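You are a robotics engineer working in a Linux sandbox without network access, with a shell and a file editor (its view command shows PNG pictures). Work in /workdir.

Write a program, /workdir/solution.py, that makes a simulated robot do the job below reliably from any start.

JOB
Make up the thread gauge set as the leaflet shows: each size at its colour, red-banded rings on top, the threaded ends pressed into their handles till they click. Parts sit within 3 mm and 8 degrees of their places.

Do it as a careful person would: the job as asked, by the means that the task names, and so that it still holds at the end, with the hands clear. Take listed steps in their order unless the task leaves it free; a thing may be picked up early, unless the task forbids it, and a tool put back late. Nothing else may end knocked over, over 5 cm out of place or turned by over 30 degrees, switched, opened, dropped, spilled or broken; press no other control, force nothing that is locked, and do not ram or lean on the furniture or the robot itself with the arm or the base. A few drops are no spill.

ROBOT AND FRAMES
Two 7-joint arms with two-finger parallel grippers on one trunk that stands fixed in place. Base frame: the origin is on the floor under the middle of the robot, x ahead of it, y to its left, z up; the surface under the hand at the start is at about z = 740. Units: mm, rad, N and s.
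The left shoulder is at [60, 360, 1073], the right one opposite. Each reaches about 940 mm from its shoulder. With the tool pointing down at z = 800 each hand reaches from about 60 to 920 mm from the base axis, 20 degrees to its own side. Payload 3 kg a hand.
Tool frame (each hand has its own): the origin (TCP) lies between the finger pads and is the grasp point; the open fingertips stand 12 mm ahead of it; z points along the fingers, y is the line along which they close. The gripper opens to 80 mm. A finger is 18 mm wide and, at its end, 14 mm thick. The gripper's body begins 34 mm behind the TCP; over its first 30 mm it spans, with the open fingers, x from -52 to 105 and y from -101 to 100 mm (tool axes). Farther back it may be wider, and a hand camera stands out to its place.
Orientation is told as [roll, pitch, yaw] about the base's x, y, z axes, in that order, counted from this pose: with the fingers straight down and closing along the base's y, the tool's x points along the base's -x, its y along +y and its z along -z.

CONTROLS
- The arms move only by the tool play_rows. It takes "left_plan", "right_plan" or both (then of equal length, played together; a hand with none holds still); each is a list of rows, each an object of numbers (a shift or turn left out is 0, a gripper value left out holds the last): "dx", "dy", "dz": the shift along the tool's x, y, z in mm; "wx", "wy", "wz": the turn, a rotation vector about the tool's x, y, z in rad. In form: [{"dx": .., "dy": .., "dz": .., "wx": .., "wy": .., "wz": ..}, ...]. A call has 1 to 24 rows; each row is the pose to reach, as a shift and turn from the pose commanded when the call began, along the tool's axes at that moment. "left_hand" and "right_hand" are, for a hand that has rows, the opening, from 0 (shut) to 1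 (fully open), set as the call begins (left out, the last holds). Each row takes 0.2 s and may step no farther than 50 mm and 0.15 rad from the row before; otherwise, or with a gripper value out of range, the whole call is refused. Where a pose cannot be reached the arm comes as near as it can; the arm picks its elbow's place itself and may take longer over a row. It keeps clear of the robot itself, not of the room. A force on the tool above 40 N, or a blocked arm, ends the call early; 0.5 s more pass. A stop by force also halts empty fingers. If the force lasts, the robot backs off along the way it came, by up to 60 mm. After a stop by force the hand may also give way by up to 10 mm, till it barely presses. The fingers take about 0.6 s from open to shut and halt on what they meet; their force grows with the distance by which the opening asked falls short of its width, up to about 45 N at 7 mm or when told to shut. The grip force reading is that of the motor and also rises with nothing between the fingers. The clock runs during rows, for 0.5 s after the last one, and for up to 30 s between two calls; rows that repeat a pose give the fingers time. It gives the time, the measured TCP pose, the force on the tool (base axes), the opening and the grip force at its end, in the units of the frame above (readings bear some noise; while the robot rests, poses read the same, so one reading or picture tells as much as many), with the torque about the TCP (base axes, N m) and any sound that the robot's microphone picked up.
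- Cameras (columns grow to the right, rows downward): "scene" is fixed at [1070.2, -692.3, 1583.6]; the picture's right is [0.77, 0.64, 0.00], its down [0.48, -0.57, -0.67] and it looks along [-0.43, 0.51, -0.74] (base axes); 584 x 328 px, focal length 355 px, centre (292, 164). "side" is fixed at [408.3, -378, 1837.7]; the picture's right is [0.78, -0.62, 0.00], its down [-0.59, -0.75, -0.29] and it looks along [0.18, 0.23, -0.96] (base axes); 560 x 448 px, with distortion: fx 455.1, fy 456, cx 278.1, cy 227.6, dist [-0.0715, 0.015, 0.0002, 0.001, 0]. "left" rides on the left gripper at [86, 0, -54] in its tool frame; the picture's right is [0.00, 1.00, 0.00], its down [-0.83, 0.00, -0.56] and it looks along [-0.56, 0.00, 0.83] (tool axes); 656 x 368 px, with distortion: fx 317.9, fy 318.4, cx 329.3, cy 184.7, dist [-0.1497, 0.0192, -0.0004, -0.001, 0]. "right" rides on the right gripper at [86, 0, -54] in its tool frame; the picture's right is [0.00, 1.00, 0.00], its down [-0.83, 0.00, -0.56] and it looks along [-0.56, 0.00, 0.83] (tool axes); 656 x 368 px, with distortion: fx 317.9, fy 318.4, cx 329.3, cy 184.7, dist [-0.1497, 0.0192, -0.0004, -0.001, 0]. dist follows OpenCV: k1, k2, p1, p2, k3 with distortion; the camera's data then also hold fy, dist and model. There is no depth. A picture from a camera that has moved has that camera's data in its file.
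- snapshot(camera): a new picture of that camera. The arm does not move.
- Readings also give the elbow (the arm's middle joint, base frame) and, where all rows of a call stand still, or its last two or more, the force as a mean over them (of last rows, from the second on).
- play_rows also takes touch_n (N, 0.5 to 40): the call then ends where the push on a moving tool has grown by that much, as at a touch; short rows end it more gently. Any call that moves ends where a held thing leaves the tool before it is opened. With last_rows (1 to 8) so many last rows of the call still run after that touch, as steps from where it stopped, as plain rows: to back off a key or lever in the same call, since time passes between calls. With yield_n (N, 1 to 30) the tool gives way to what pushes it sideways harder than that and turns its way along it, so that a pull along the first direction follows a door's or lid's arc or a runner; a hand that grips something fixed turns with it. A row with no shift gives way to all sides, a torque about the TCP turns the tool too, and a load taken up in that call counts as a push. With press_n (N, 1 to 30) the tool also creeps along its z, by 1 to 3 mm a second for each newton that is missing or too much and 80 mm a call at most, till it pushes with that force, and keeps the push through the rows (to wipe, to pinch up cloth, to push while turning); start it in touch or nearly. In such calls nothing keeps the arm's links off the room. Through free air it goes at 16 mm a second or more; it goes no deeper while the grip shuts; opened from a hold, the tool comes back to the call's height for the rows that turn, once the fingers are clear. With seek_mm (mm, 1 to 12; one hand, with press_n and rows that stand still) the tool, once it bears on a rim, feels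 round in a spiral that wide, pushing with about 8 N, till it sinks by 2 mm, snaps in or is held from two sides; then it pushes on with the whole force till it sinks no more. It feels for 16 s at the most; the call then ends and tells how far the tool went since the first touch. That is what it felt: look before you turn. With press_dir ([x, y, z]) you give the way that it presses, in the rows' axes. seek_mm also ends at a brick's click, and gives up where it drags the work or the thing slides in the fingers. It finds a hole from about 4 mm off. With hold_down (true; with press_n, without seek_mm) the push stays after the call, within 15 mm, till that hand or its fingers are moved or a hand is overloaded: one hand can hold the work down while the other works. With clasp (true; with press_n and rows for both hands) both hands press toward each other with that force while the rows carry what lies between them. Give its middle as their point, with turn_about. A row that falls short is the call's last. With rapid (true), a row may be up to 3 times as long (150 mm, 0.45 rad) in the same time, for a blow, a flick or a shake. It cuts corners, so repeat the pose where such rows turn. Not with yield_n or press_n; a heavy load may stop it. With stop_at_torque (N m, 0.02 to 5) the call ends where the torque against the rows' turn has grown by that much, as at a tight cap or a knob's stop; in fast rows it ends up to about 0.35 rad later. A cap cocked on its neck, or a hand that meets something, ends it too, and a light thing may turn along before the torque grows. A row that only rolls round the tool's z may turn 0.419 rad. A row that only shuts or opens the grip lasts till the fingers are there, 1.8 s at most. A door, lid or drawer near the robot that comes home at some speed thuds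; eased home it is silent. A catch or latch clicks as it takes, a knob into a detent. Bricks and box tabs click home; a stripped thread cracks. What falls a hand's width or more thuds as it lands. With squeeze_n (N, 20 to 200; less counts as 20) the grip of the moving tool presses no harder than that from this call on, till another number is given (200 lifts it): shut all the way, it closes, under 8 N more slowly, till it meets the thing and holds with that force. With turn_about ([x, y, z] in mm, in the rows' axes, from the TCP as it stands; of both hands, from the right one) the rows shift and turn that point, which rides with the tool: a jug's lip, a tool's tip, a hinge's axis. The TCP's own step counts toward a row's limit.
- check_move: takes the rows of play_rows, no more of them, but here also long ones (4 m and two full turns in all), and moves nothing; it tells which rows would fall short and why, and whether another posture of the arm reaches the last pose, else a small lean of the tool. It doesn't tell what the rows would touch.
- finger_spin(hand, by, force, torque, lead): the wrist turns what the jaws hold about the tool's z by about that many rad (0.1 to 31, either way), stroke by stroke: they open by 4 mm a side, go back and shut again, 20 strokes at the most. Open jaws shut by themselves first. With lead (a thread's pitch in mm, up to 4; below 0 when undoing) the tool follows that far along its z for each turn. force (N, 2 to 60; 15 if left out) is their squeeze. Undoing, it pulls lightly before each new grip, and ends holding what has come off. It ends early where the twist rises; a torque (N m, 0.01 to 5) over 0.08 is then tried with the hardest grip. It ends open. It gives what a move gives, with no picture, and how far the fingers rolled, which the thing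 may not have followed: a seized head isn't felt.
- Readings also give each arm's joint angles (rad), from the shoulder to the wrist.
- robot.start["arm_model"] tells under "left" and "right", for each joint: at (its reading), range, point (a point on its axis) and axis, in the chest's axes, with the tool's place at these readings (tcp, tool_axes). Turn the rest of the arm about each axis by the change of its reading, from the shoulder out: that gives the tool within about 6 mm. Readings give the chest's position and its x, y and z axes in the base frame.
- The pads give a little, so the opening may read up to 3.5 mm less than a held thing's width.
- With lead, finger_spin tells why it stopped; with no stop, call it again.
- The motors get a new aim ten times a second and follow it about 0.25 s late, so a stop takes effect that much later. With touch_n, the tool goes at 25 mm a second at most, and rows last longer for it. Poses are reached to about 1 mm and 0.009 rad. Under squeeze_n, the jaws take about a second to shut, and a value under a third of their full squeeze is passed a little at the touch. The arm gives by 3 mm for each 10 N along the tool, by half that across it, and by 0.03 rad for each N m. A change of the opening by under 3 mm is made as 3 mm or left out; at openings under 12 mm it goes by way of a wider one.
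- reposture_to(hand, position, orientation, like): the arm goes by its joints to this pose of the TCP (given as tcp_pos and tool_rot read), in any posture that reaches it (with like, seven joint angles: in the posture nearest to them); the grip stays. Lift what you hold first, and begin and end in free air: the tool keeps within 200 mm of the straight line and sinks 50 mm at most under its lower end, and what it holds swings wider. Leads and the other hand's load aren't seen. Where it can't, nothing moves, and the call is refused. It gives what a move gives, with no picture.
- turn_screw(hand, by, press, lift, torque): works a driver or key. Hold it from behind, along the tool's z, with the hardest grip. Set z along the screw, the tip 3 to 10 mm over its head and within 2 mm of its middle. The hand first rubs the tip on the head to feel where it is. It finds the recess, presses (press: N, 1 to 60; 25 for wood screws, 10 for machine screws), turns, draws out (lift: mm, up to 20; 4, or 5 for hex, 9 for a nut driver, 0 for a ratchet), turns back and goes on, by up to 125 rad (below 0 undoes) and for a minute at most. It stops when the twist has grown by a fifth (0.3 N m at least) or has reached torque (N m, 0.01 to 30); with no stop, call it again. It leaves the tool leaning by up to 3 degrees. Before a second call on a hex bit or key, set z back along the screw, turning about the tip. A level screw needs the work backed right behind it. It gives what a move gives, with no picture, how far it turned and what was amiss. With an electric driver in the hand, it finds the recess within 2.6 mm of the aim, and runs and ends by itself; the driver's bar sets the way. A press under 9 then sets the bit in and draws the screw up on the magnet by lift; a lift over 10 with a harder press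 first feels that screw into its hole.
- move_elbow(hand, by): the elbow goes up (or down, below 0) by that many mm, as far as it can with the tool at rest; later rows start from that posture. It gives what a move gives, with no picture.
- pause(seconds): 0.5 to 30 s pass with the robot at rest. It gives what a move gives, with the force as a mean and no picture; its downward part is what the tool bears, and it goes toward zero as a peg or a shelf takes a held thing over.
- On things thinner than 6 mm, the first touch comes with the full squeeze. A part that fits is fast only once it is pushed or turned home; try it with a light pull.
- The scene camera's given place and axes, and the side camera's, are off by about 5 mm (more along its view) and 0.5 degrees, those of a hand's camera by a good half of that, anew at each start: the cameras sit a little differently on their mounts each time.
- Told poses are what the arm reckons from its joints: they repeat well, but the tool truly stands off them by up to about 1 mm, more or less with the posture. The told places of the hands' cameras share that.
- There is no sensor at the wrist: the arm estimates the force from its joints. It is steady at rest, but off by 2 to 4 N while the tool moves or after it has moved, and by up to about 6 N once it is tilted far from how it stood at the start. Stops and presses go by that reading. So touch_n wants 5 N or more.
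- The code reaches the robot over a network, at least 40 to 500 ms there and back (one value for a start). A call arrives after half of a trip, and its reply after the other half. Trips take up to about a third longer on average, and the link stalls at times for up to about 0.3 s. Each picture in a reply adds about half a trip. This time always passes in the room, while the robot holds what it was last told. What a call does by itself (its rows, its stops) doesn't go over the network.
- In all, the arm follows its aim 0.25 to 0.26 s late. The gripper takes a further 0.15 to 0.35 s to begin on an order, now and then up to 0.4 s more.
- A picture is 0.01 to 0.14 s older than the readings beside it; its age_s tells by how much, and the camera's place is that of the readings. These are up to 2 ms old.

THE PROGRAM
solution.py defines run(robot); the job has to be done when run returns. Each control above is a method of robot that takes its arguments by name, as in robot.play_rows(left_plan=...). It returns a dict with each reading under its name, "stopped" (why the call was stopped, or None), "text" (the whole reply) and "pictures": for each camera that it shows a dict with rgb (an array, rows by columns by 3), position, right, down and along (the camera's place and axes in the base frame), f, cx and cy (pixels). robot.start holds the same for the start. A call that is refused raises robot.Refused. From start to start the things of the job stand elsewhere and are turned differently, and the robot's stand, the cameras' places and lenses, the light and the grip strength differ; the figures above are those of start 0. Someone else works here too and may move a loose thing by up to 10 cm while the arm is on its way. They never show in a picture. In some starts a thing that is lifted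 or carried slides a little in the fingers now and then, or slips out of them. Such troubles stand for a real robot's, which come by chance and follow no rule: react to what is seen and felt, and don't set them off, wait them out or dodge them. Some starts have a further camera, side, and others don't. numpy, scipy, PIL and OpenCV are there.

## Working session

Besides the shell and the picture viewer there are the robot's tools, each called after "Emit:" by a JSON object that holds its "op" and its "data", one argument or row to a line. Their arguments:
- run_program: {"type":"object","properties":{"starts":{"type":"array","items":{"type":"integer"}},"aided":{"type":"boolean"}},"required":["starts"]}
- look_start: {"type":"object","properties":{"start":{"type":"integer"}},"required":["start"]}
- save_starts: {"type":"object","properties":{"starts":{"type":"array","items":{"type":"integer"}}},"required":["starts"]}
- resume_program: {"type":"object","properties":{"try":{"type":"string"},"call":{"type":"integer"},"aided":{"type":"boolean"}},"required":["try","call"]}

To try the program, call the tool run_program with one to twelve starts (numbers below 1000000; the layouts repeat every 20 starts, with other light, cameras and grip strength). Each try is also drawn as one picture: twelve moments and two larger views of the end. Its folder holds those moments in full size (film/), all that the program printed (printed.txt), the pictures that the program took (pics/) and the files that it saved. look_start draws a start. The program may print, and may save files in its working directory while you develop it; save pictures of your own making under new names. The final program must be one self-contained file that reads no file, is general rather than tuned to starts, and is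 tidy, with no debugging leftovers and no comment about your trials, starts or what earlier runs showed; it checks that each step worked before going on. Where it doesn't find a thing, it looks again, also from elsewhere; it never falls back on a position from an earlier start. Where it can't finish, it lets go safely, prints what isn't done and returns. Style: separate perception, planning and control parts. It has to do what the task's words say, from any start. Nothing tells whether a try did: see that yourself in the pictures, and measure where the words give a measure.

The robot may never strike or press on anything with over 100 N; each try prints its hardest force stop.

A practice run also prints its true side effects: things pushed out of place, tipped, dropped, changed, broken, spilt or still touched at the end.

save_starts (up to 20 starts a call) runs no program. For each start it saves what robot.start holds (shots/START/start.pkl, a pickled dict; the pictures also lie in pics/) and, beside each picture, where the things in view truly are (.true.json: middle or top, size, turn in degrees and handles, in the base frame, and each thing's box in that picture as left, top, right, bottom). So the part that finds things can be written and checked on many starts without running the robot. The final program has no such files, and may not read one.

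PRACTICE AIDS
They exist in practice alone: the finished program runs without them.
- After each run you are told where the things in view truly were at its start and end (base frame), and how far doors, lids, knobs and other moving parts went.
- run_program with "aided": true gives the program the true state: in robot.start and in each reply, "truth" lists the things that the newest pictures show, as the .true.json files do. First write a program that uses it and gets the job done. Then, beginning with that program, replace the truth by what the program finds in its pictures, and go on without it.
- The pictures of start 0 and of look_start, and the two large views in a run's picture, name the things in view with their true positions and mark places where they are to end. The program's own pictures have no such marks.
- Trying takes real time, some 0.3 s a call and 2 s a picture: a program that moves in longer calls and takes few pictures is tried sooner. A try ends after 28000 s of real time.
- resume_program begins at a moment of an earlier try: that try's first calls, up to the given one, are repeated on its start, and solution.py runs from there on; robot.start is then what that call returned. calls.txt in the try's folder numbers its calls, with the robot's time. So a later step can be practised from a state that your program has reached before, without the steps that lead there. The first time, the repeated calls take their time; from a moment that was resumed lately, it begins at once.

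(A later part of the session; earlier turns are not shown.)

```bash
cd /workdir && cat src/25_gleam.py src/26_search.py
```

```text
# ======================================================================================
# Perception: fitting a threaded end, whose flanks mirror what lies around it
# ======================================================================================

def standardised(values, noise):
    values = values - values.mean(-1, keepdims=True)
    return values / np.sqrt((values ** 2).sum(-1, keepdims=True) + noise ** 2 * values.shape[-1])


def grain_of(mask):
    """The strength and doubled angle of a mask's edges, as complex numbers."""
    down, right = np.gradient(cv2.GaussianBlur(mask.astype(np.float32), (0, 0), 0.6))
    slope = (right + 1j * down).ravel()
    return slope ** 2 / (np.abs(slope) + 1e-6)


class Likeness:
    """What a view should show of an end at about a pose.

    The steel is grey where it mirrors the ceiling, and lighter on the shank and the cap's rim than on the thread.
    Each zone is compared with the picture's greyness and lightness, and each edge with its grain.
    """

    STEP, BAND, SHADE = 1.2, 4.5, 2.5
    # Zones: thread and polished steel, each mirroring the ceiling or the floor; the cap; the shade around.
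    GREY = np.array([0.31, -0.19, 0.53, -0.19, -0.08, -0.3])
    LIGHT = np.array([-0.11, -0.03, 0.3, -0.26, 0.03, 0.13])
    COLOUR = 0.05
    # Edges: the flanks, the tips, the thread's bounds, the cap, the thread's ridges.
    GRAIN = np.array([0.64, 0.76, 0.08, 0.06, -0.16])

    def __init__(self, end, pose, view, screens):
        self.view, self.colour = view, cv2.extractChannel(view.layers(), end.index)
        pixel = np.linalg.norm(pose.pos - view.eye) / view.focal
        corners = view.project(pose.world(np.concatenate([piece.vertices() for piece in end.pieces])))
        low, high = corners.min(0) - self.BAND / pixel, corners.max(0) + self.BAND / pixel
        step = max(self.STEP / pixel, 1.0, (high - low).max() / 70)
        pixels = np.dstack(np.meshgrid(*map(np.arange, low, high, [step] * 2)))
        self.grid, rays = pixels.shape[:2], view.rays(pixels.reshape(-1, 2))
        depth, colours = end.body(pose).cast(view.eye, rays)
        inside = np.isfinite(depth)
        away, nearest = ndimage.distance_transform_edt(~inside.reshape(self.grid), return_indices=True)
        away, depth = away.ravel() * step * pixel, depth.reshape(self.grid)[tuple(nearest)].ravel()
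        points = view.eye + rays * depth[:, None]
        zones, edges = self.divide(end, pose, rays, pose.local(points), inside, colours == end.index)
        keep = (away < self.BAND) & view.shows(points)
        for screen in [*view.fingers, *screens]:
            keep[keep] = screen.cast(view.eye, rays[keep])[0] > depth[keep] - 1
        self.shown = (keep & inside).sum() / inside.sum()
        keep[0] |= not keep.any()
        self.points = pose.local(points[keep])
        self.zones = standardised(np.r_[zones, [~inside & (away < self.SHADE)]][:, keep], 0.14).T.astype(np.float32)
        self.edges = (edges[:, keep].T / (np.abs(edges[:, keep]).sum(1) + 0.01 * keep.sum())).astype(np.complex64)

    def divide(self, end, pose, rays, points, inside, cap):
        """Each sample's share in the zones of the end itself, and the grain that each edge gives it."""
        half = end.length / 2
        levels = np.array([-half, SHANK_LENGTH - half, half - 2, half])
        on_face = np.abs(points[:, 2:] - levels).min(1) < 0.05
        normals = np.where(on_face[:, None], UP, unit(points * [1, 1, 0])) @ pose.rot.T
        skyward = np.clip((rays[:, 2] - 2 * (rays * normals).sum(1) * normals[:, 2] + 0.25) / 0.7, 0, 1)
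        thread = inside & ~on_face & (points[:, 2] > levels[1]) & (points[:, 2] < levels[2])
        polished = inside & ~thread & ~cap
        zones = [thread * skyward, thread * (1 - skyward), polished * skyward, polished * (1 - skyward), cap]
        along = (unit(np.diff(self.view.project(pose.world([-UP, UP])), axis=0)[0]) @ [1, 1j]) ** 2
        rim, bounds, disc = (grain_of(mask.reshape(self.grid)) for mask in (inside, thread, cap))
        sideways = 0.5 - 0.5 * np.real(rim * np.conj(along)) / (np.abs(rim) + 1e-9)
        return np.array(zones), np.array([rim * sideways, rim * (1 - sideways), bounds * (np.abs(rim) < 0.05), disc, 0.3 * thread * along])

    def features(self, poses):
        pixels = self.view.project(poses.pos[:, None] + self.points @ poses.rot.transpose(0, 2, 1)).astype(np.float32)
        steel, light, real, imaginary = cv2.split(cv2.remap(self.view.sheen(), pixels, None, cv2.INTER_LINEAR) / np.float32(255))
        colour = cv2.remap(self.colour, pixels, None, cv2.INTER_LINEAR) / np.float32(255)
        return np.c_[standardised(steel, 0.1) @ self.zones, standardised(light, 0.03) @ self.zones,
                     standardised(colour, 0.08) @ self.zones[:, 4], np.real((2 * real - 1 - 1j * (2 * imaginary - 1)) @ self.edges)]

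    def rate(self, poses):
        """How well the end explains the view at each of these poses."""
        return self.features(poses) @ np.r_[self.GREY, self.LIGHT, self.COLOUR, self.GRAIN]


def align_end(end, guess, views, held, screens=(), rounds=9):
    """The pose, near a guess that holds this firmly, at which an end explains the views best, and how well."""
    firmness, directions = np.linalg.eigh(held + 1e4 * np.outer(*[np.r_[0, 0, 0, guess.rot[:, 2]]] * 2))
    freedoms = 0.4 * (directions / np.sqrt(firmness)).T
    freedoms = freedoms[np.linalg.norm(freedoms * [1, 1, 1, 15, 15, 15], axis=1) > 0.45]
    trials = np.transpose(combinations(*[[0.0, -1, 1]] * len(freedoms)))
    trials = trials[np.abs(trials).sum(1) <= 2]
    trials = np.r_[trials, 2 * trials[np.abs(trials).sum(1) == 1]]
    pose, best, scale = guess, np.zeros(len(freedoms)), 1.0
    for done in range(rounds):
        if done % 3 == 0:
            likenesses = [Likeness(end, pose, view, screens) for view in views]
            shares = np.array([one.shown ** 2 * (200 / np.linalg.norm(one.view.eye - pose.pos)) ** 2 for one in likenesses])
        amounts = best + scale * trials
        shifts, turns = np.split(amounts @ freedoms, 2, axis=1)
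        poses = Pose(guess.pos + shifts, turn(turns) @ guess.rot)
        scores = sum(share * one.rate(poses) for share, one in zip(shares, likenesses)) / max(shares.sum(), 0.05)
        scores = scores - 0.002 * (amounts ** 2).sum(1)
        pick = scores.argmax()
        pose, best, scale = poses[pick], amounts[pick], scale * (0.8 if pick else 0.5)
        if scores[pick] < 0.15 * min(done, 3):
            break
    return pose, scores[pick]
# ======================================================================================
# Perception: searching for the parts
# ======================================================================================

class Overhead:
    """The colours that some views show on level planes within a window."""

    CELL = 2.0

    def __init__(self, views, centre, half):
        self.views = views
        self.corner = np.asarray(centre, float)[:2] - half
        self.shape = tuple((2 * np.asarray(half) / self.CELL).astype(int))
        self.cells = np.moveaxis(np.indices(self.shape), 0, -1) * self.CELL + self.corner
        self.levels = {}

    def at(self, z):
        """One map for each colour, on the plane at about this height."""
        z = 4 * round(z / 4)
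        if z not in self.levels:
            total = np.zeros((*self.shape, STEEL + 2), np.float32)
            for view in self.views:
                layers = view.plan(view.layers(), np.r_[self.corner, z], [0, self.CELL, 0], [self.CELL, 0, 0], self.shape[::-1])
                away = np.dstack([self.cells - view.eye[:2], np.full(self.shape, z - view.eye[2])]).astype(np.float32)
                ahead = away @ view.camera.rot[:, 2] > 0
                total += layers * (ahead * (4e4 / (away ** 2).sum(2)) ** 2)[..., None]
            self.levels[z] = cv2.split(total[..., :-1] / (total[..., -1:] + 1e-3))
        return self.levels[z]

    def stencils(self, pieces, rot):
        """For each colour of a body seen from above: a kernel that weighs it against its surroundings."""
        corners = sorted(((piece.vertices() @ rot.T, piece.colour) for piece in pieces), key=lambda item: item[0][:, 2].max())
        radii = (np.max([np.abs(points[:, :2]).max(0) for points, _ in corners], 0) / self.CELL).astype(int) + 4
        colours = np.full(8 * radii + 4, ANY, np.uint8)
        for points, colour in corners:
            spots = (4 * (points[:, :2] / self.CELL + radii) + 1.5)[:, ::-1]
            cv2.fillConvexPoly(colours, cv2.convexHull(spots.round().astype(np.int32)), int(colour))
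        kernels = {}
        for colour in np.unique(colours[colours <= STEEL]):
            inside = (colours == colour).astype(np.uint8)
            around = cv2.dilate(inside, cv2.getStructuringElement(cv2.MORPH_ELLIPSE, (21, 21))) - inside
            kernel = (inside / inside.sum() - around / around.sum()) * inside.sum() ** 0.3
            kernels[colour] = cv2.resize(kernel.astype(np.float32), None, fx=0.25, fy=0.25, interpolation=cv2.INTER_AREA)
        full = sum(np.maximum(kernel, 0).sum() for kernel in kernels.values())
        return {colour: kernel / full for colour, kernel in kernels.items()}

    def matches(self, pieces, rots, heights, rise, count):
        """The likeliest poses of a body at these turns and heights; what shows of it is higher by rise."""
        best, which = np.full(self.shape, -1, np.float32), np.zeros(self.shape, int)
        options = []
        for rot in rots:
            kernels = self.stencils(pieces, rot)
            for height in heights:
                maps = self.at(height + rise)
                score = sum(cv2.filter2D(maps[colour], -1, kernel) for colour, kernel in kernels.items())
                which[score > best] = len(options)
                best = np.maximum(best, score)
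                options.append((height, rot))
        peaks = np.argwhere((best == ndimage.maximum_filter(best, 9)) & (best > 0.12))
        peaks = sorted(map(tuple, peaks), key=lambda peak: -best[peak])[:count]
        return [(best[peak], Pose(np.r_[self.cells[peak], options[which[peak]][0]], options[which[peak]][1])) for peak in peaks]


def find_stand(views):
    """The stand's pose, as told by its colour patches, or None."""
    pieces = [piece for piece in stand_pieces() if piece.colour <= PURPLE]
    found = Overhead(views, (560, 0), np.array([400, 500])).matches(pieces, turn_z(np.radians(np.arange(-48, 49, 3))), [0], STAND_Z, 1)
    if not found or found[0][0] < 0.4:
        return None
    pose = align(Body(stand_pieces(), found[0][1]), views, stiffness((20, 20, 1), (1e-3, 1e-3, 0.1)), (8, 6, 4, 3))
    return Pose(pose.pos, levelled(pose))


def find_leaflet(views, stand):
    """The leaflet, as told by its pale lower edge behind the mat, or None."""
    margin = [slab((0, 14), (-LEAFLET_WIDTH / 2, LEAFLET_WIDTH / 2), 0, 0.02, STEEL)]
    overhead = Overhead(views, stand.world((230, 0, 0)), np.array([150, 380]))
    found = overhead.matches(margin, stand.rot @ turn_z(np.radians(np.arange(-26, 27, 2))), [TABLE_Z + 2], 0, 1)
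    if not found:
        return None
    return leaflet_body(align(Body(margin, found[0][1]), views, stiffness((8, 8, 0.5), (1e-3, 1e-3, 0.05)), (6, 4, 3, 2)))


def find_cloths(overhead):
    """A low mound for each large orange patch."""
    mask = (overhead.at(MAT_Z)[ORANGE] > 0.3).astype(np.uint8)
    mounds = []
    for contour in cv2.findContours(cv2.morphologyEx(mask, cv2.MORPH_OPEN, np.ones((3, 3))), cv2.RETR_EXTERNAL, cv2.CHAIN_APPROX_SIMPLE)[0]:
        if cv2.contourArea(contour) * overhead.CELL ** 2 > 4000:
            hull = cv2.approxPolyDP(cv2.convexHull(contour, clockwise=True), 1, True)[:, 0, ::-1] * overhead.CELL + overhead.corner
            middle = (hull.max(0) + hull.min(0)) / 2
            tiers = [Prism((hull - middle) * share, 0, top, DULL) for share, top in ((0.93, 18), (0.87, 30), (0.78, 45))]
            mounds.append(Body(tiers, Pose(np.r_[middle, TABLE_Z], np.eye(3))))
    return mounds


def lying_rot(azimuth, slope=0.0):
    """A part with its top toward this azimuth, raised by slope, and a handle's flat turned down."""
    azimuth, slope = np.asarray(azimuth, float), np.asarray(slope, float)
    return frame(heading(azimuth) * np.cos(slope)[..., None] + np.sin(slope)[..., None] * UP, UP)


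def is_upright(pose):
    return pose.rot[2, 2] > 0.7


def mat_edge(stand, point):
    """How far a point lies beyond the mat's nearest edge, and the way out over that edge."""
    local = stand.local(point)[:2]
    beyond = np.abs(local) - MAT_HALF
    axis = beyond.argmax()
    return beyond[axis], stand.rot[:, axis] * np.sign(local[axis])


def support_heights(stand, point):
    """The heights of what a thing with its middle above this point may rest on."""
    local = stand.local(point)[:2]
    to_block = np.abs(local - np.array(HANDLE_BLOCKS + END_BLOCKS)).max(1).min()
    beyond_stand, beyond_mat = (np.abs(local) - STAND_HALF).max(), mat_edge(stand, point)[0]
    options = {STAND_Z: beyond_stand < 2, BLOCK_FLOOR_Z: to_block < 4, BLOCK_Z: to_block < 14,
               MAT_Z: beyond_stand > 0 and beyond_mat < 6 and to_block > 4, TABLE_Z: beyond_mat > -6}
    return [height for height, possible in options.items() if possible]


def levelled(pose):
    """The orientation nearest to the pose's in which a part stands or lies level."""
    if is_upright(pose):
        return turn(swing(pose.rot[:, 2], UP)) @ pose.rot
    return lying_rot(np.arctan2(pose.rot[1, 2], pose.rot[0, 2]))


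def resting_guesses(part, stand, pose):
    """The ways in which a part seen at about this pose may rest there, each with how firmly it holds."""
    def at(height, rot):
        return Pose(np.r_[pose.pos[:2], height], rot)

    beyond, outward = mat_edge(stand, pose.pos)
    floors, rot = support_heights(stand, pose.pos), levelled(pose)
    radius, half, step = part.width / 2, part.length / 2, MAT_Z - TABLE_Z
    if not is_upright(pose):
        guesses = [(at(floor + radius, rot), stiffness((0.8, 5, 5), (0.3, 0.02, 0.05), rot)) for floor in floors]
        if -6 < beyond < half + 10:
            guesses += [(at(MAT_Z + radius - 4, rot @ turn([0, slope, 0])), stiffness((5, 5, 5), (0.3, 0.3, 0.3))) for slope in (-0.3, 0.3)]
        return guesses
    lean = 0.02 if part.is_ring else 0.05
    guesses = [(at(floor + half, rot), stiffness((5, 5, 0.8), (lean, lean, 0.3))) for floor in floors]
    if part.is_ring and -5 < beyond < radius + 3:
        tilt = 0.3
        for _ in range(5):
            tilt = np.arctan2(step, max(beyond - 2 * half * np.sin(tilt) + radius * np.cos(tilt), step))
        middle = at(TABLE_Z + radius * np.sin(tilt) + half * np.cos(tilt), turn(tilt * np.cross(UP, outward)))
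        guesses.append((middle.shifted(-half * np.sin(tilt) * outward), stiffness((5, 5, 1.5), (0.06, 0.06, 0.3))))
    return guesses


LEAST_SCORE = {"go ring": 0.4, "no-go ring": 0.4, "handle": 0.32, "end": 0.45}


@dataclass
class Sighting:
    part: Part
    pose: Pose
    score: float


def best_views(views, point, count=4):
    """The nearest views that show a point past the fingers."""
    def shows(view):
        ray = unit(point - view.eye)[None]
        return view.shows(point[None])[0] and all(np.isinf(finger.cast(view.eye, ray)[0][0]) for finger in view.fingers)
    return sorted(filter(shows, views), key=lambda view: np.linalg.norm(view.eye - point))[:count]


def dot_share(end, pose, views):
    """From 0 to 1, how clearly the views show a lying end's own colour on its top."""
    spots = pose.world([(x, y, end.length / 2) for x in (0, 0.2 * end.size) for y in (-1.5, 1.5)])
    total, weight = 0.0, 0.3
    for view in views:
        facing = unit(view.eye - spots[0]) @ pose.rot[:, 2]
        if facing > 0.25:
            total += facing * np.clip(tint(view.colours(view.project(spots)[None]), end.index), 0, 1).mean()
            weight += facing
    return total / weight


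def sight(part, guess, held, views, screens, reaches=(6, 4, 2.5, 1.5)):
    """Fits a part to the views, beginning at a guess, and rates the fit."""
    views = best_views(views, guess.pos)
    if part.kind == "end" and not is_upright(guess):
        pose, score = align_end(part, guess, views[:3], held)
        score += 0.15 * dot_share(part, pose, views)
    else:
        pose = align(part.body(guess), views, held, reaches, screens)
        strain = offset(pose, guess) @ held @ offset(pose, guess)
        score = agreement(part.body(pose), views, screens) - 0.01 * max(strain - 6, 0)
    leaning = abs(levelled(pose)[:, 2] @ pose.rot[:, 2]) < np.cos(0.06)
    return Sighting(part, pose, score - (0.015 if part.is_ring else 0.04) * leaning)


def sightings(part, overhead, stand, screens):
    """Where in the overhead's window a part may be, as told by its colour."""
    floors = np.array([TABLE_Z, MAT_Z, STAND_Z])
    spins = np.radians([0, 15, 30, 45] if part.kind == "handle" else [0])
    found = overhead.matches(part.pieces, turn_z(spins), floors + part.length / 2, part.length / 2, 2)
    if part.kind == "handle":
        found += overhead.matches(part.pieces, lying_rot(np.radians(np.arange(0, 360, 15))), floors + part.width / 2, 0, 2)
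    return [sight(part, guess, held, overhead.views, screens)
            for _, pose in found for guess, held in resting_guesses(part, stand, pose)]


def lying_end_sightings(ends, overhead, stand, others):
    """Where in the overhead's window these ends may lie, clear of some other bodies."""
    rots, heights = lying_rot(np.radians(np.arange(0, 180, 15))), np.array([TABLE_Z, MAT_Z, STAND_Z]) + 9
    spots = [pose for _, pose in overhead.matches([column(10, -20, 20, STEEL)], rots, heights, 0, 250)]
    rough = []
    for spot in spots:
        if all(body.clearance(spot.pos + [[0, 0, -12], [0, 0, 0]]).min() > 2 for body in others):
            views = best_views(overhead.views, spot.pos, 1)
            fits = [align_end(end, guess, views, held, 3) for end in ends[::2] for rot in (spot.rot, turn_z(np.pi) @ spot.rot)
                    for guess, held in resting_guesses(end, stand, Pose(spot.pos, rot))[:1]]
            rough.append(max(fits, key=lambda fit: fit[1]))
    found = []
    for pose, _ in sorted(rough, key=lambda fit: -fit[1])[:4 + len(ends)]:
        for rot in (pose.rot, turn_z(np.pi) @ pose.rot):
            found += [sight(end, guess, held, overhead.views, ()) for end in ends
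                      for guess, held in resting_guesses(end, stand, Pose(pose.pos, rot))]
    return found


def share_out(found):
    """Gives each part one of its sightings, so that no two parts get the same place."""
    found = sorted((one for one in found if one.score > LEAST_SCORE[one.part.kind]), key=lambda one: -one.score)
    parts, places, table = list(dict.fromkeys(one.part for one in found)), [], {}
    for one in found:
        near = [i for i, place in enumerate(places) if np.linalg.norm((place - one.pose.pos)[:2]) < 14]
        if not near:
            places.append(one.pose.pos)
        table.setdefault((parts.index(one.part), near[0] if near else len(places) - 1), one)
    scores = np.zeros((len(parts), len(places)))
    for cell, one in table.items():
        scores[cell] = one.score
    return [table[cell] for cell in zip(*linear_sum_assignment(scores, maximize=True)) if cell in table]
```

```bash
cd /workdir && cat src/28_scene.py src/40_chain.py src/42_terrain.py src/44_grasps.py
```

```text
def respun(part, rot, like):
    """The same attitude of a part, spun about its axis as near to another orientation as its symmetry allows."""
    spin = np.arctan2(rot[:, 1] @ like[:, 0], rot[:, 0] @ like[:, 0])
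    return rot @ turn_z(spin - wrap(spin, np.pi / 3) if part.kind == "handle" else spin)


def held_as(part, grasp, view):
    """The tool's pose in the frame of the part that it holds, as its camera sees that."""
    guess = view.tool * grasp.inverse()
    if part.kind == "end":
        return grasp
    held = stiffness((2, 0.4, 2), (0.01, 0.04, 0.01), view.tool.rot)
    pose = align(part.body(guess), [view], held, (10, 7, 4, 2.5, 1.5))
    return pose.inverse() * view.tool if agreement(part.body(pose), [view]) > 0.3 else grasp


class Scene:
    """What is known of the table: the stand, the parts, and what else is in the way."""

    WINDOW = np.array([320, 660])

    def __init__(self):
        self.stand, self.leaflet, self.cloths = None, None, []
        self.parts = [Part(kind, index) for kind in KINDS for index in range(len(SIZES))]
        self.marked = stand_pieces() + mat_pieces()

    def part(self, kind, index):
        return self.parts[KINDS.index(kind) * len(SIZES) + index]

    def fixture(self):
        return Body(self.marked, self.stand)

    def seat_of(self, part):
        """The pose in which the hand is to leave a part: a handle's flats along the row, an end not yet pressed home."""
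        handle = self.part("handle", part.index)
        if part.kind == "end" and handle.placed:
            top = handle.pose.world(handle.length / 2 * UP)
            return Pose(np.r_[top[:2], self.stand.world(part.seat())[2] + UNPRESSED], self.stand.rot)
        return self.stand * Pose(part.seat(), turn_z(np.pi / 2))

    def loose_parts(self):
        return [part for part in self.parts if not part.placed]

    def bodies(self, without=None):
        """Everything known but the fixture."""
        parts = [part.body() for part in self.parts if part.pose and part is not without]
        return parts + self.cloths + ([self.leaflet] if self.leaflet else [])

    def screens(self, views, point, without):
        """The bodies that may hide from the views what is around a point."""
        rays = np.concatenate([np.linspace(point, view.eye, 24) for view in views] or [point[None]])
        solid = [piece for piece in self.marked if piece.colour == DULL and piece.clearance(self.stand.local(rays)).min() < 45]
        near = [body for body in self.bodies(without) if body.clearance(rays).min() < 45]
        return near + ([Body(solid, self.stand)] if solid else [])

    def move_stand(self, pose):
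        """Takes over a new pose of the stand, which the parts that are in place follow."""
        for part in self.parts:
            if part.placed:
                part.pose = pose * (self.stand.inverse() * part.pose)
        self.stand = pose

    def refit_stand(self, views, screens=()):
        """Corrects the stand's pose by the marks that the views show. False if they don't bear it out."""
        screens = [*screens, *(part.body() for part in self.parts if part.pose)]
        guess = Body(self.marked, Pose(self.stand.pos * [1, 1, 0], self.stand.rot))
        pose = align(guess, views, stiffness((1.5, 1.5, 0.6), (1e-4, 1e-4, 0.004)), (6, 4, 2.5, 1.5), screens)
        if agreement(Body(self.marked, pose), views, screens) < 0.4:
            return False
        self.move_stand(Pose(pose.pos, levelled(pose)))
        return True

    def refit(self, part, views, guesses=None, screens=()):
        """Corrects a part's pose. False if the views don't show it there."""
        guesses = guesses or resting_guesses(part, self.stand, part.pose)
        screens = [*screens, *self.screens(views, guesses[0][0].pos, part)]
        best = max((sight(part, guess, held, views, screens) for guess, held in guesses), key=lambda one: one.score)
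        part.score = best.score
        if best.score > LEAST_SCORE[part.kind]:
            part.pose = best.pose
        return best.score > LEAST_SCORE[part.kind]

    def refit_seated(self, part, views, screens=()):
        """Corrects the pose of a part that should be at its seat. True if it sits well there."""
        if not part.placed:
            self.refit_stand(views, screens)
        seat = self.stand.world(part.seat())
        guess = Pose(np.r_[part.pose.pos[:2] if part.placed else seat[:2], seat[2]], levelled(part.pose))
        if not self.refit(part, views, [(guess, stiffness((1.2, 1.2, 1.5), (0.03, 0.03, 0.2)))], screens):
            return False
        return np.linalg.norm(part.pose.pos - seat) < 2.8 and tilt_of(part.pose) < np.radians(7)

    def take_for_other_size(self, end, width):
        """Swaps an end with the loose one that has the width felt on it. False if there is none."""
        other = min((part for part in self.parts if part.kind == "end"), key=lambda part: abs(part.width - 1 - width))
        if end.kind != "end" or other is end or other.placed or abs(other.width - 1 - width) > 2.2:
            return False
        end.pose, other.pose = other.pose, end.pose
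        return True

    def search(self, views, parts, centre, half):
        """Looks for these parts in a window; those that aren't found there have no pose afterwards."""
        overhead = Overhead(views, centre, half)
        for part in parts:
            part.pose = None
        known = self.bodies()
        screens = [Body([piece for piece in self.marked if piece.high - piece.low > 15], self.stand)]
        found = [one for part in parts for one in sightings(part, overhead, self.stand, screens)
                 if all(body.clearance(one.pose.pos) > 0 for body in known)]
        ends = [part for part in parts if part.kind == "end"]
        if ends:
            known += [one.part.body(one.pose) for one in share_out(found) if one.part not in ends]
            found += lying_end_sightings(ends, overhead, self.stand, known)
        for one in share_out(found):
            one.part.pose, one.part.score = one.pose, one.score
        return overhead

    def survey(self, views):
        """Finds all that isn't in its place yet."""
        self.leaflet = find_leaflet(views, self.stand) or self.leaflet
        self.cloths = find_cloths(self.search(views, self.loose_parts(), self.stand.pos, self.WINDOW))

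    def review(self, part, views):
        """Corrects the poses of a loose part and its neighbours, and seeks nearby those that have gone."""
        centre = part.pose.pos
        self.refit_stand(views)
        near = [other for other in self.loose_parts() if other.pose and other is not part
                and np.linalg.norm(other.pose.pos - centre) < 140 and best_views(views[:1], other.pose.pos)]
        gone = {one: one.pose for one in [part, *near] if not self.refit(one, views)}
        if gone:
            self.search(views, list(gone), centre, np.array([200, 200]))
        for other, pose in gone.items():
            if other.pose is None and other is not part:
                other.pose = pose
        return part not in gone
# ======================================================================================
# Planning: reach
# ======================================================================================

class Chain:
    """One arm's kinematics, for judging many tool poses at once."""

    REST = np.array([0.0, 0.1, 0.0, 2.1, 0.0, 0.95, 0.0])
    MARGIN = np.array([0.15, 0.15, 0.15, 0.1, 0.2, 0.15, 0.15])
    LEAST_BEND = 0.62

    def __init__(self, start, side):
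        model = start["arm_model"][side]
        chest = Pose(np.array(start["chest position"]), np.array(start["chest axes"]).T)
        self.sign = 1.0 if side == "left" else -1.0
        self.at = np.array(model["at"])
        self.points = chest.world(model["point"])
        self.axes = unit(np.array(model["axis"]) @ chest.rot.T)
        self.tcp = chest.world(model["tcp"])
        self.tool = chest.rot @ np.array(model["tool_axes"]).T
        self.shoulder = self.points[0]
        limits = np.array(model["range"])
        self.low, self.high = limits[:, 0] + self.MARGIN, limits[:, 1] - self.MARGIN
        self.low[3] = self.LEAST_BEND

    def forward(self, joints):
        """Tool positions and orientations, and each joint's point and axis."""
        rot = np.broadcast_to(np.eye(3), (len(joints), 3, 3))
        shift = np.zeros((len(joints), 3))
        points, axes = [], []
        for j, (point, axis) in enumerate(zip(self.points, self.axes)):
            points.append(rot @ point + shift)
            axes.append(rot @ axis)
            rot = rot @ turn((joints[:, j] - self.at[j])[:, None] * axis)
            shift = points[-1] - rot @ point
        return rot @ self.tcp + shift, rot @ self.tool, np.stack(points, 1), np.stack(axes, 1)

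    def forearm(self, joints):
        """Points from the wrist to the elbow."""
        points = self.forward(joints)[2]
        return np.linspace(points[:, 5], points[:, 3], 6, axis=1)

    def bearing(self, pos):
        away = pos - self.shoulder
        return np.arctan2(away[..., 1], away[..., 0])

    def unwound(self, pos, yaw):
        """The yaw, plus or minus whole turns, that lies within the last joint's range."""
        middle = self.bearing(pos) + self.sign * (self.low[6] + self.high[6]) / 2
        return middle + wrap(yaw - middle)

    def solve(self, pos, rot):
        """Elbow-up postures for tool poses, and the strain of each (inf if out of reach)."""
        lean, yaw = lean_and_yaw(rot)
        yaw = self.unwound(pos, yaw)
        joints = np.tile(self.REST, (len(pos), 1))
        joints[:, 0] = -self.sign * self.bearing(pos)
        joints[:, 6] = self.sign * (yaw - self.bearing(pos))
        for share in np.minimum(np.arange(1, 19) / 7, 1):
            here, there, points, axes = self.forward(joints)
            miss = np.c_[(pos - here) / 300, rotvec_of(oriented(lean * share, yaw) @ there.transpose(0, 2, 1))]
            jacobian = np.concatenate([np.cross(axes, here[:, None] - points) / 300, axes], 2)
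            inverse = jacobian @ np.linalg.inv(jacobian.transpose(0, 2, 1) @ jacobian + 5e-4 * np.eye(6))
            comfort = np.clip(joints, self.low + 0.2, self.high - 0.2) - joints
            comfort[:, 2] -= 0.1 * joints[:, 2]
            step = comfort + apply(inverse, miss - np.einsum("nj,nji->ni", comfort, jacobian))
            step /= np.maximum(np.abs(step).max(1, keepdims=True) / 0.4, 1)
            joints = np.clip(joints + step, self.low, self.high)
        reached = np.linalg.norm(miss, axis=1) < 0.004
        room = np.minimum(joints - self.low, self.high - joints)
        strain = 4 * (np.maximum(0.35 - room, 0) ** 2).sum(1) + 0.3 * joints[:, 2] ** 2 + 0.08 * joints[:, 4] ** 2
        return joints, np.where(reached, strain, np.inf)
# ======================================================================================
# Planning: clearance
# ======================================================================================

def outer_points(pieces, spacings):
    points = np.concatenate([piece.skin(spacing) for piece, spacing in zip(pieces, spacings)])
    return points[Body(pieces, ORIGIN).clearance(points) > -0.1]


ORIGIN = Pose(np.zeros(3), np.eye(3))
NO_LOAD = np.zeros((0, 3))
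FINGER_POINTS = outer_points(FINGER, (3.5, 7))
PALM_POINTS = outer_points(PALM, (9, 16, 9, 9, 14, 30, 24, 40))
PALM_POINTS = PALM_POINTS[np.argsort(-PALM_POINTS[:, 2])]


def finger_points(gap):
    return np.concatenate([pose.world(FINGER_POINTS) for pose in finger_frames(ORIGIN, gap).values()])


class Terrain:
    """The height of the topmost thing over each mm of the table, widened by various margins."""

    HALF = np.array([480, 760])
    MARGINS = np.array([0, 1, 2, 3, 5, 8, 12])
    FINGER_COSTS = np.array([np.inf, 14, 5, 1.8, 0.7, 0.2, 0, 0])
    PALM_COSTS = np.array([np.inf, np.inf, np.inf, np.inf, 3, 1.2, 0.4, 0])

    def __init__(self, scene, without=None, extra=()):
        self.corner = scene.stand.pos[:2].round() - self.HALF
        heights = np.full(2 * self.HALF, TABLE_Z, np.float32)
        for body in [scene.fixture(), *scene.bodies(without), *extra]:
            for piece in body.pieces:
                if piece.high - piece.low > 1:
                    self.raise_over(heights, piece, body.pose)
        self.maps = [heights]
        for margin in self.MARGINS[1:]:
            disc = np.hypot(*np.mgrid[-margin:margin + 1, -margin:margin + 1]) <= margin + 0.3
            self.maps.append(cv2.dilate(heights, disc.astype(np.uint8)))

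    def raise_over(self, heights, piece, pose):
        corners = pose.world(piece.vertices())[:, :2] - self.corner
        (x0, y0), (x1, y1) = np.clip([corners.min(0), corners.max(0) + 2], 0, heights.shape).astype(int)
        is_floor = np.ptp(piece.corners, axis=0).min() > 100 and piece.high in (MAT_Z, STAND_Z)
        eyes = np.c_[np.transpose(combinations(np.arange(x0, x1), np.arange(y0, y1))) + self.corner, np.full((x1 - x0) * (y1 - y0), 2e3)]
        tops = 2e3 - piece.depth(pose.local(eyes), -UP[None] @ pose.rot) + (-pose.pos[2] if is_floor else 1.5)
        heights[x0:x1, y0:y1] = np.maximum(heights[x0:x1, y0:y1], tops.reshape(x1 - x0, y1 - y0))

    def cells(self, points):
        x, y = np.moveaxis(np.clip(points[..., :2] - self.corner + 0.5, 0, 2 * self.HALF - 1).astype(np.int32), -1, 0)
        return x * 2 * self.HALF[1] + y

    def room(self, tools, points, headroom=0.0):
        """For each tool pose, at how many of the margins all these points of the tool are clear."""
        counts = np.zeros(len(tools.pos), int)
        for first in range(0, len(counts), 200):
            batch = tools[first:first + 200]
            places = (points @ batch.rot.transpose(0, 2, 1) + batch.pos[:, None]).astype(np.float32)
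            cells, heights = self.cells(places), places[..., 2] - headroom
            for heightmap in self.maps:
                counts[first:first + 200] += (heights > heightmap.ravel()[cells]).all(1)
        return counts

    def finger_cost(self, tools, gaps):
        costs = np.zeros(len(tools.pos))
        for gap in np.unique(gaps):
            chosen = np.broadcast_to(gaps == gap, costs.shape)
            costs[chosen] = self.FINGER_COSTS[self.room(tools[chosen], finger_points(gap))]
        return costs

    def palm_cost(self, tools):
        return self.PALM_COSTS[self.room(tools, PALM_POINTS, 4)]

    def is_open(self, tools, gap, load=NO_LOAD):
        """Whether the hand, with these points of a load, is well clear at each tool pose."""
        return self.room(tools, np.r_[PALM_POINTS, finger_points(gap), load], 12) == len(self.MARGINS)
# ======================================================================================
# Planning: grasps
# ======================================================================================

@dataclass
class Grasps:
    """Tool poses in a part's frame, the part's width between the pads, and how poor each grip is."""

    tools: Pose
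    widths: np.ndarray
    costs: np.ndarray

    def __getitem__(self, index):
        return Grasps(self.tools[index], self.widths[index], self.costs[index])

    def __add__(self, other):
        tools = Pose(np.r_[self.tools.pos, other.tools.pos], np.r_[self.tools.rot, other.tools.rot])
        return Grasps(tools, np.r_[self.widths, other.widths], np.r_[self.costs, other.costs])


def across_axis(spins, pitches):
    """Tool orientations that close across a part's axis; at no pitch the tool comes from its top."""
    return turn_z(spins) @ turn(pitches[:, None] * [0, 1, 0]) @ TOOL_DOWN


def width_across(part, rots):
    if part.kind != "handle":
        return np.full(len(rots), part.width)
    return np.round(2 * (part.pieces[2].corners @ rots[:, :2, 1].T).max(0), 1)


def upright_grasps(part):
    top = part.length / 2
    if part.is_ring:
        spins, pitches, lifts = combinations(np.radians(np.arange(0, 360, 15)), np.radians([0, -12, 12, -24, 24]), [1.5, 3.5])
        heights = fingertip_drop(pitches) + lifts - top
        costs = 2 * np.abs(pitches) + (lifts - 1.5) * 6 / part.length
    else:
        step = 30 if part.kind == "handle" else 15
        spins, pitches, depths = combinations(np.radians(np.arange(0, 360, step)), np.radians([0, -15, 15, -30, 30, -45, 45]), [9, 3])
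        heights, costs = top - depths, 1.5 * np.abs(pitches) + 0.1 * (9 - depths)
    rots = across_axis(spins, pitches)
    widths = width_across(part, rots)
    return Grasps(Pose(heights[:, None] * UP, rots), widths, costs + 3 * (widths > part.width + 1))


def seated_low(part, up, rots, spots, lifts, widths):
    """Grasps of a lying part at these spots on its axis, with the fingertips lifted this far off its floor."""
    tilts = np.arccos(np.clip(-rots[:, :, 2] @ up, -1, 1))
    rises = np.maximum(fingertip_drop(tilts) + lifts - part.width / 2, 0)
    bites = 9.4 * np.cos(tilts) + 9 * np.sin(tilts) - rises
    contacts = np.minimum(18, np.maximum(bites, 0.1) * 2 / np.sin(2 * np.clip(tilts, 0.05, 1.5)))
    costs = 10 / contacts + 1.5 / np.maximum(bites - 1, 0.1) + 0.25 * (lifts < 1)
    grasps = Grasps(Pose(spots[:, None] * UP + rises[:, None] * up, rots), widths, costs)
    return grasps[(bites > 1.5) & ((rises > 0) | (lifts == lifts.max()))]


def lying_grasps(part, pose):
    """Grasps across the thick part of a lying part, at all slants."""
    up = pose.rot[2]
    best, others = (9, (4, 14, -1, 19)) if part.kind == "end" else (20, (28, 10, 0, -9))
    flips, pitches, spots, lifts = combinations([0, 1], np.radians([38, 45, 52, 60, 68, 75, 82, 90, 105, 120, 135]),
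                                                (best, *others), [0.4, 1.5, 4.0])
    rots = across_axis(np.arctan2(up[1], up[0]) + np.pi * flips, pitches * (1 - 2 * flips))
    grasps = seated_low(part, up, rots, spots, lifts, width_across(part, rots))
    grasps.costs += 0.004 * (grasps.tools.pos[:, 2] - best) ** 2 * (2 if part.kind == "end" else 0.5)
    return grasps


def stem_grasps(part, pose):
    """Grasps of a lying part by its narrow end, which only do to shift it."""
    up = pose.rot[2]
    flips, pitches, spots, lifts = combinations([0, 1], np.radians([60, 75, 90, 105, 120]), np.array([3, -1]) - part.length / 2, [0.4, 1.5, 4])
    rots = across_axis(np.arctan2(up[1], up[0]) + np.pi * flips, pitches * (1 - 2 * flips))
    grasps = seated_low(part, up, rots, spots, lifts, np.full(len(rots), part.stem))
    grasps.costs += 1.5 + 0.2 * (3 - part.length / 2 - grasps.tools.pos[:, 2])
    return grasps


def lengthwise_grasps(part, pose):
    """Grasps of a lying part from tip to tip, which only do to shift it."""
    up = unit(pose.rot[2] * [1, 1, 0])
    side = np.cross(UP, up)
    flips, tilts, skews, offsets, lifts = combinations([-1, 1], np.radians([0, -20, 20]), np.radians([0, -9, 9]),
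                                                       [0, -3.5, 3.5, -6.5, 6.5], [0.4, 1.5, 5, 12.6])
    rots = turn(skews[:, None] * up) @ turn(tilts[:, None] * UP) @ frame(-up, flips[:, None] * side)
    rises = fingertip_drop(tilts) + lifts - part.width / 2
    widths = np.round(part.length * np.cos(skews) + (part.stem + part.width) / 2 * np.abs(np.sin(skews)), 1)
    tools = Pose(rises[:, None] * up + offsets[:, None] * side, rots)
    stem_on_pad = ((-part.length / 2 * UP - tools.pos)[:, None] @ rots)[:, 0]
    overlaps = part.stem / 2 - np.maximum(np.abs(stem_on_pad[:, 0]) - 9, stem_on_pad[:, 2] - 9.4)
    costs = 2.5 + 4 / np.clip(overlaps, 0.1, 8) + np.abs(tilts) + 4 * np.abs(skews) + 0.02 * offsets ** 2
    return Grasps(tools, widths, costs)[overlaps > 2.5]


def grasps_of(part, pose):
    if is_upright(pose):
        return upright_grasps(part)
    return lying_grasps(part, pose) + stem_grasps(part, pose) + lengthwise_grasps(part, pose)
```

```bash
cd /workdir && cat src/46_planner.py src/60_arm.py
```

```text
# ======================================================================================
# Planning: moving a part, looking, and getting there
# ======================================================================================

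@dataclass
class Transfer:
    """One pick and put: the tool's pose in the part's frame, and where the part goes."""

    arm: object
    grasp: Pose
    width: float
    opening: float
    upright: bool
    target: Pose
    to_seat: bool
    cost: float


RELEASE_PLAY = 3.5


def reach_cost(arm, terrain, tools):
    """The strain and the palm's want of room at each tool pose; inf where the arm doesn't get there."""
    costs = terrain.palm_cost(tools)
    free = np.flatnonzero(np.isfinite(costs))
    if len(free):
        joints, strain = arm.chain.solve(tools.pos[free], tools.rot[free])
        forearm = arm.chain.forearm(joints)
        clear = (forearm[..., 2] - 90 > terrain.maps[-1].ravel()[terrain.cells(forearm)]).all(1)
        costs[free] += np.where(clear, strain, np.inf) + 0.5 * tilt_of(Pose(0, -tools.rot[free])) ** 2
    return costs


def put_costs(arm, grasps, targets, terrain):
    """For each grasp and each target, the cost of putting the part there."""
    which, where = combinations(np.arange(len(grasps.costs)), np.arange(len(targets.pos)))
    tools = targets[where] * grasps.tools[which]
    costs = terrain.finger_cost(tools, grasps.widths[which] + 2 * RELEASE_PLAY)
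    free = np.isfinite(costs)
    costs[free] += reach_cost(arm, terrain, tools[free])
    return costs.reshape(len(grasps.costs), len(targets.pos))


class Mover:
    """Plans how one part is taken from where it is, to its seat or else to where it can be taken better."""

    GOOD_ENOUGH, DETOUR = 5.0, 3.0

    def __init__(self, scene, part):
        self.scene, self.part = scene, part
        self.seat = scene.seat_of(part)
        self.others, self.now = Terrain(scene, part), Terrain(scene)
        self.done = Terrain(scene, part, [part.body(self.seat)])
        self.grasps = grasps_of(part, part.pose)
        self.grasps, self.openings = self.with_finger_room(self.grasps)

    def with_finger_room(self, grasps):
        """The grasps for which the fingers fit in, and how wide they open for each."""
        tools = self.part.pose * grasps.tools
        openings = np.minimum(grasps.widths + 2 * np.array([[8.5], [5.5], [3.5], [2.4]]), 80)
        costs = np.array([self.now.finger_cost(tools, gaps) for gaps in openings])
        closing = self.others.finger_cost(tools, grasps.widths)
        grasps = Grasps(grasps.tools, grasps.widths, grasps.costs + np.maximum(costs.min(0), closing) + self.part.distrust(grasps.tools))
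        fits = np.isfinite(grasps.costs)
        return grasps[fits], openings[costs.argmin(0), np.arange(len(fits))][fits]

    def seatings(self, arm, grasps):
        """The part's poses at its seat, and for each grasp the cost of each."""
        spins = np.radians(np.arange(0, 360, 15))
        targets = self.seat * Pose(np.zeros((len(spins), 3)), turn_z(spins))
        askew = (self.part.kind == "handle") * (np.abs(wrap(spins, np.pi / 3)) > 0.01)
        return targets, put_costs(arm, grasps, targets, self.done) + 1.5 * askew

    def can_seat(self, grasps):
        """Which grasps hold the part squarely and from above its middle."""
        return (np.abs(grasps.tools.rot[:, 2, 1]) < 0.1) & (grasps.tools.rot[:, 2, 2] < -0.1) & (grasps.widths > 0.9 * self.part.width)

    def picks(self, arm, among, count):
        costs = self.grasps.costs[among] + reach_cost(arm, self.now, self.part.pose * self.grasps.tools[among])
        costs += 0.8 * (arm.chain.sign * self.scene.stand.local(self.part.pose.pos)[1] < 0)
        order = np.argsort(costs)[:count]
        order = order[np.isfinite(costs[order])]
        return among[order], costs[order]

    def transfers(self, arm, chosen, targets, costs, to_seat):
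        """The cheapest few of a table of costs, by grasp and target."""
        turns = np.linalg.norm(rotvec_of(targets.rot @ self.part.pose.rot.T), axis=1)
        costs = costs + 0.05 * turns
        cells = zip(*np.unravel_index(np.argsort(costs, axis=None)[:40], costs.shape))
        return [Transfer(arm, self.grasps.tools[chosen[i]], self.grasps.widths[chosen[i]], self.openings[chosen[i]],
                         is_upright(self.part.pose), targets[j], to_seat, costs[i, j]) for i, j in cells if np.isfinite(costs[i, j])]

    def direct(self, arm):
        chosen, costs = self.picks(arm, np.flatnonzero(self.can_seat(self.grasps)), 30 if is_upright(self.part.pose) else 80)
        targets, puts = self.seatings(arm, self.grasps[chosen])
        return self.transfers(arm, chosen, targets, costs[:, None] + puts, True)

    def onward_costs(self, arm, rests):
        """For each resting pose, the cost of taking the part on from there to its seat."""
        grasps = grasps_of(self.part, rests[0])
        grasps = grasps[self.can_seat(grasps)]
        grasps = grasps[np.argsort(grasps.costs)[:90]]
        costs = grasps.costs + self.seatings(arm, grasps)[1].min(1)
        best = np.argsort(costs)[:24]
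        return (costs[best, None] + put_costs(arm, grasps[best], rests, self.others)).min(0)

    def aside(self, arm, rests, onward):
        chosen, costs = self.picks(arm, np.arange(len(self.openings)), 20)
        puts = put_costs(arm, self.grasps[chosen], rests, self.others)
        away = np.linalg.norm(rests.pos - self.part.pose.pos, axis=1) / 500
        return self.transfers(arm, chosen, rests, 0.5 * (costs[:, None] + puts) + onward + away + self.DETOUR, False)

    def plans(self, arms, to_seat=True):
        """Ways to move the part, best first; to its seat only if that is asked for."""
        side = self.scene.stand.local(self.part.pose.pos)[1]
        arms, found = sorted(arms, key=lambda arm: -arm.chain.sign * side), []
        for arm in arms if to_seat else ():
            found += self.direct(arm)
            if any(plan.cost < self.GOOD_ENOUGH for plan in found):
                return sorted(found, key=lambda plan: plan.cost)
        rests = resting_places(self.part, is_upright(self.part.pose), self.others, self.scene.stand)
        onward = np.min([self.onward_costs(arm, rests) for arm in arms], 0) if to_seat else 0.0
        found += [plan for arm in arms for plan in self.aside(arm, rests, onward)]
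        return sorted(found, key=lambda plan: plan.cost)


def open_spots(terrain, stand):
    """On either side of the stand, the point of the mat and the point of the table that are farthest from all else."""
    heights, spots = terrain.maps[0][::4, ::4], []
    cells = np.dstack([*(4 * np.indices(heights.shape) + terrain.corner[:, None, None]), heights])
    x, y, _ = np.moveaxis(stand.local(cells), -1, 0)
    for side in (-1, 1):
        usable = (x > -205) & (x < 130) & (side * y > 0) & (side * y < 540)
        rooms = [4 * ndimage.distance_transform_edt(usable & (np.abs(heights - floor) < 0.1)) for floor in (MAT_Z, TABLE_Z)]
        room = rooms[0] if rooms[0].max() > 50 else np.maximum(*rooms)
        spots.append(cells.reshape(-1, 3)[room.argmax()])
    return spots


def resting_places(part, upright, terrain, stand):
    """Poses in which a part may be set down, on the most open spots."""
    azimuths = np.radians(np.arange(0, 360, 30))
    rots = turn_z(azimuths) if upright else lying_rot(azimuths)
    height = (part.length if upright else part.width) / 2
    return stacked([Pose(spot + height * UP, rot) for spot in open_spots(terrain, stand) for rot in rots])


def laying_down(scene, part, plan, grasp):
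    """The plan, changed so that the held part is set down on a free spot, lying if it was taken so."""
    terrain = Terrain(scene, part)
    rests = resting_places(part, plan.upright, terrain, scene.stand)
    grasps = Grasps(stacked([plan.grasp]), np.array([plan.width]), np.zeros(1))
    away = np.linalg.norm(rests.pos - plan.arm.pose.pos, axis=1) / 200
    best = np.argmin(np.minimum(put_costs(plan.arm, grasps, rests, terrain)[0], 99) + away)
    return replace(plan, target=rests[best], to_seat=False)


def pressing_pose(arm, terrain, point):
    """A pose in which the shut fingers stand on a point, or None."""
    rots = oriented(np.zeros((12, 3)), np.radians(np.arange(0, 360, 30)))
    tools = Pose(np.tile(point + fingertip_drop(0.0) * UP, (12, 1)), rots)
    costs = reach_cost(arm, terrain, tools) + terrain.finger_cost(tools, 0.0) + 0.2 * np.linalg.norm(rotvec_of(rots @ TOOL_DOWN), axis=1)
    return tools[costs.argmin()] if np.isfinite(costs.min()) else None


def viewpoints(arm, terrain, point, distance, pitch=0.3, yaw=0.0):
    """Tool poses, best first, from which the hand's camera is aimed at a point."""
    pitches, yaws, farther = combinations(pitch + np.array([0, -0.15, 0.15, -0.3, -0.5]), yaw + np.array([0, -0.6, 0.6, -1.2, 1.2]), [0, 40, 100])
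    rots = turn_z(yaws) @ oriented(pitches[:, None] * [0, 1, 0], np.zeros(len(yaws)))
    tools = Pose(point - apply(rots, CAMERA.pos + (distance + farther[:, None]) * CAMERA.rot[:, 2]), rots)
    costs = reach_cost(arm, terrain, tools) + 2.5 * np.abs(pitches - pitch) + 0.8 * np.abs(yaws - yaw) + farther / 50
    costs[~terrain.is_open(tools, 80)] = np.inf
    return [tools[i] for i in np.argsort(costs) if np.isfinite(costs[i])]


def hover_over(terrain, tool, gap, least, load=NO_LOAD):
    """The lowest pose, at least this far straight above a tool pose, at which the hand is well clear."""
    lifts = least + np.arange(0, 200, 5.0)
    tools = Pose(tool.pos + lifts[:, None] * UP, np.broadcast_to(tool.rot, (len(lifts), 3, 3)))
    return tools[np.argmax(terrain.is_open(tools, gap, load) | (lifts == lifts[-1]))]


def flight(arm, terrain, goal, gap, load=NO_LOAD):
    """Waypoints to a goal: straight up, across at the least height that is clear, and straight down."""
    start, end = (hover_over(terrain, pose, gap, 0, load) for pose in (arm.pose, goal))
    ups, downs = combinations(*[np.array([0, 25, 55, 90, 130, 180, 240])] * 2)
    for i in np.argsort(ups + downs):
        first, last = start.shifted(ups[i] * UP), end.shifted(downs[i] * UP)
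        crossing = arm.route([first, last], 14)[len(arm.route([first], 14)):]
        if terrain.is_open(stacked(crossing), gap, load).all():
            break
    return [first, last, goal]
# ======================================================================================
# Control: the arms
# ======================================================================================

class Arm:
    """One arm's readings, and what is known of its camera."""

    def __init__(self, start, side):
        self.side = side
        self.chain = Chain(start, side)
        self.read(start)
        self.mount, self.balance = None, None

    def read(self, reply):
        rot = Rotation.from_euler("xyz", reply[self.side + "_tool_rot"]).as_matrix() @ TOOL_DOWN
        self.pose = Pose(np.array(reply[self.side + "_tcp_pos"], float), rot)
        self.joints = np.array(reply[self.side + "_joint angles"], float)
        self.force = np.array(reply[self.side + "_force"], float)
        self.gap = reply[self.side + "_finger_gap"]

    def is_at(self, goal, distance=4.0, angle=0.04):
        off = offset(self.pose, goal)
        return np.linalg.norm(off[:3]) < distance and np.linalg.norm(off[3:]) < angle

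    def route(self, goals, step=45.0, rest=0):
        """Poses, one to a row, through the goals; the wrist turns the way its last joint allows."""
        poses, last = [], self.pose
        lean, yaw = lean_and_yaw(last.rot)
        now = self.chain.bearing(last.pos) + self.chain.sign * self.joints[6]
        yaw = now + wrap(yaw - now)
        for goal in goals:
            to_lean, to_yaw = lean_and_yaw(goal.rot)
            near = yaw + wrap(to_yaw - yaw)
            to_yaw = near if abs(near - yaw) < 0.25 else self.chain.unwound(goal.pos, to_yaw)
            angle = np.linalg.norm(to_lean - lean + (to_yaw - yaw) * UP) + 0.3 * min(np.linalg.norm(to_lean - lean), abs(to_yaw - yaw))
            count = int(max(np.ceil(np.linalg.norm(goal.pos - last.pos) / step), np.ceil(angle / 0.135), 1))
            if np.linalg.norm(goal.pos - last.pos) > 1:
                poses += poses[-1:] * rest
            for t in np.arange(1, count + 1) / count:
                poses.append(Pose(last.pos + t * (goal.pos - last.pos),
                                  oriented(lean + t * (to_lean - lean), yaw + t * (to_yaw - yaw))))
            last, lean, yaw = goal, to_lean, to_yaw
        return poses

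    def rows(self, poses):
        back = self.pose.inverse()
        steps = [np.r_[step.pos, rotvec_of(step.rot)] for step in (back * pose for pose in poses)]
        return [dict(zip(("dx", "dy", "dz", "wx", "wy", "wz"), map(float, step))) for step in steps]


class Rig:
    """Plays routes on the robot and takes its pictures."""

    ROWS_PER_CALL = 22

    def __init__(self, robot):
        self.robot = robot
        self.arms = [Arm(robot.start, side) for side in ("left", "right")]
        self.heard, self.stopped = "", None

    def other(self, arm):
        return self.arms[arm.side == "left"]

    def note(self, reply):
        for arm in self.arms:
            arm.read(reply)
        self.heard += str(reply.get("heard") or "")
        self.stopped = reply["stopped"]

    def play(self, routes, gap=None, **options):
        """Plays one route for each arm in routes. True if they all arrived, with no stop."""
        count = max(map(len, routes.values()))
        routes = {arm: poses + poses[-1:] * (count - len(poses)) for arm, poses in routes.items()}
        if gap is not None:
            options.update({arm.side + "_hand": float(np.clip(gap / 80, 0, 1)) for arm in routes})
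        for first in range(0, count, self.ROWS_PER_CALL):
            pieces = {arm: poses[first:first + self.ROWS_PER_CALL] for arm, poses in routes.items()}
            self.note(self.robot.play_rows(**{arm.side + "_plan": arm.rows(poses) for arm, poses in pieces.items()}, **options))
            if self.stopped or not all(arm.is_at(poses[-1], 2.5, 0.014) for arm, poses in pieces.items()):
                return not self.stopped and first + self.ROWS_PER_CALL >= count and all(arm.is_at(poses[-1]) for arm, poses in routes.items())
        return True

    def move(self, arm, *goals, gap=None, step=45.0, **options):
        return self.play({arm: arm.route(goals, step, rest=2)}, gap, **options)

    def grip(self, arm, gap):
        self.play({arm: [arm.pose] * 3}, gap)

    def press(self, arm, force, rows=5, **options):
        """Pushes straight down."""
        self.play({arm: [arm.pose] * rows}, press_n=force, press_dir=[float(x) for x in -arm.pose.rot[2]], **options)

    def reaches(self, arm, goals):
        """Whether the robot itself expects to get through these goals."""
        poses = arm.route(goals, step=150)
        picks = np.unique(np.linspace(0, len(poses) - 1, 24).round().astype(int))
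        try:
            reply = self.robot.check_move(**{arm.side + "_plan": arm.rows([poses[i] for i in picks])})
        except self.robot.Refused:
            return True
        return "fall short" not in reply["text"]

    def raise_elbow(self, arm):
        """Brings an elbow that has swung aside back over the hand."""
        if abs(arm.joints[2]) > 0.8:
            try:
                self.note(self.robot.move_elbow(hand=arm.side, by=200))
            except self.robot.Refused:
                pass

    def look(self, arm):
        picture = self.robot.snapshot(camera=arm.side)["pictures"][arm.side]
        arm.mount = arm.mount or arm.pose.inverse() * told_camera(picture)
        view = View(picture, arm)
        if arm.balance is None:
            grey = view.finger_colour()
            arm.balance = (grey[1] / grey).astype(np.float32)
        return view
```

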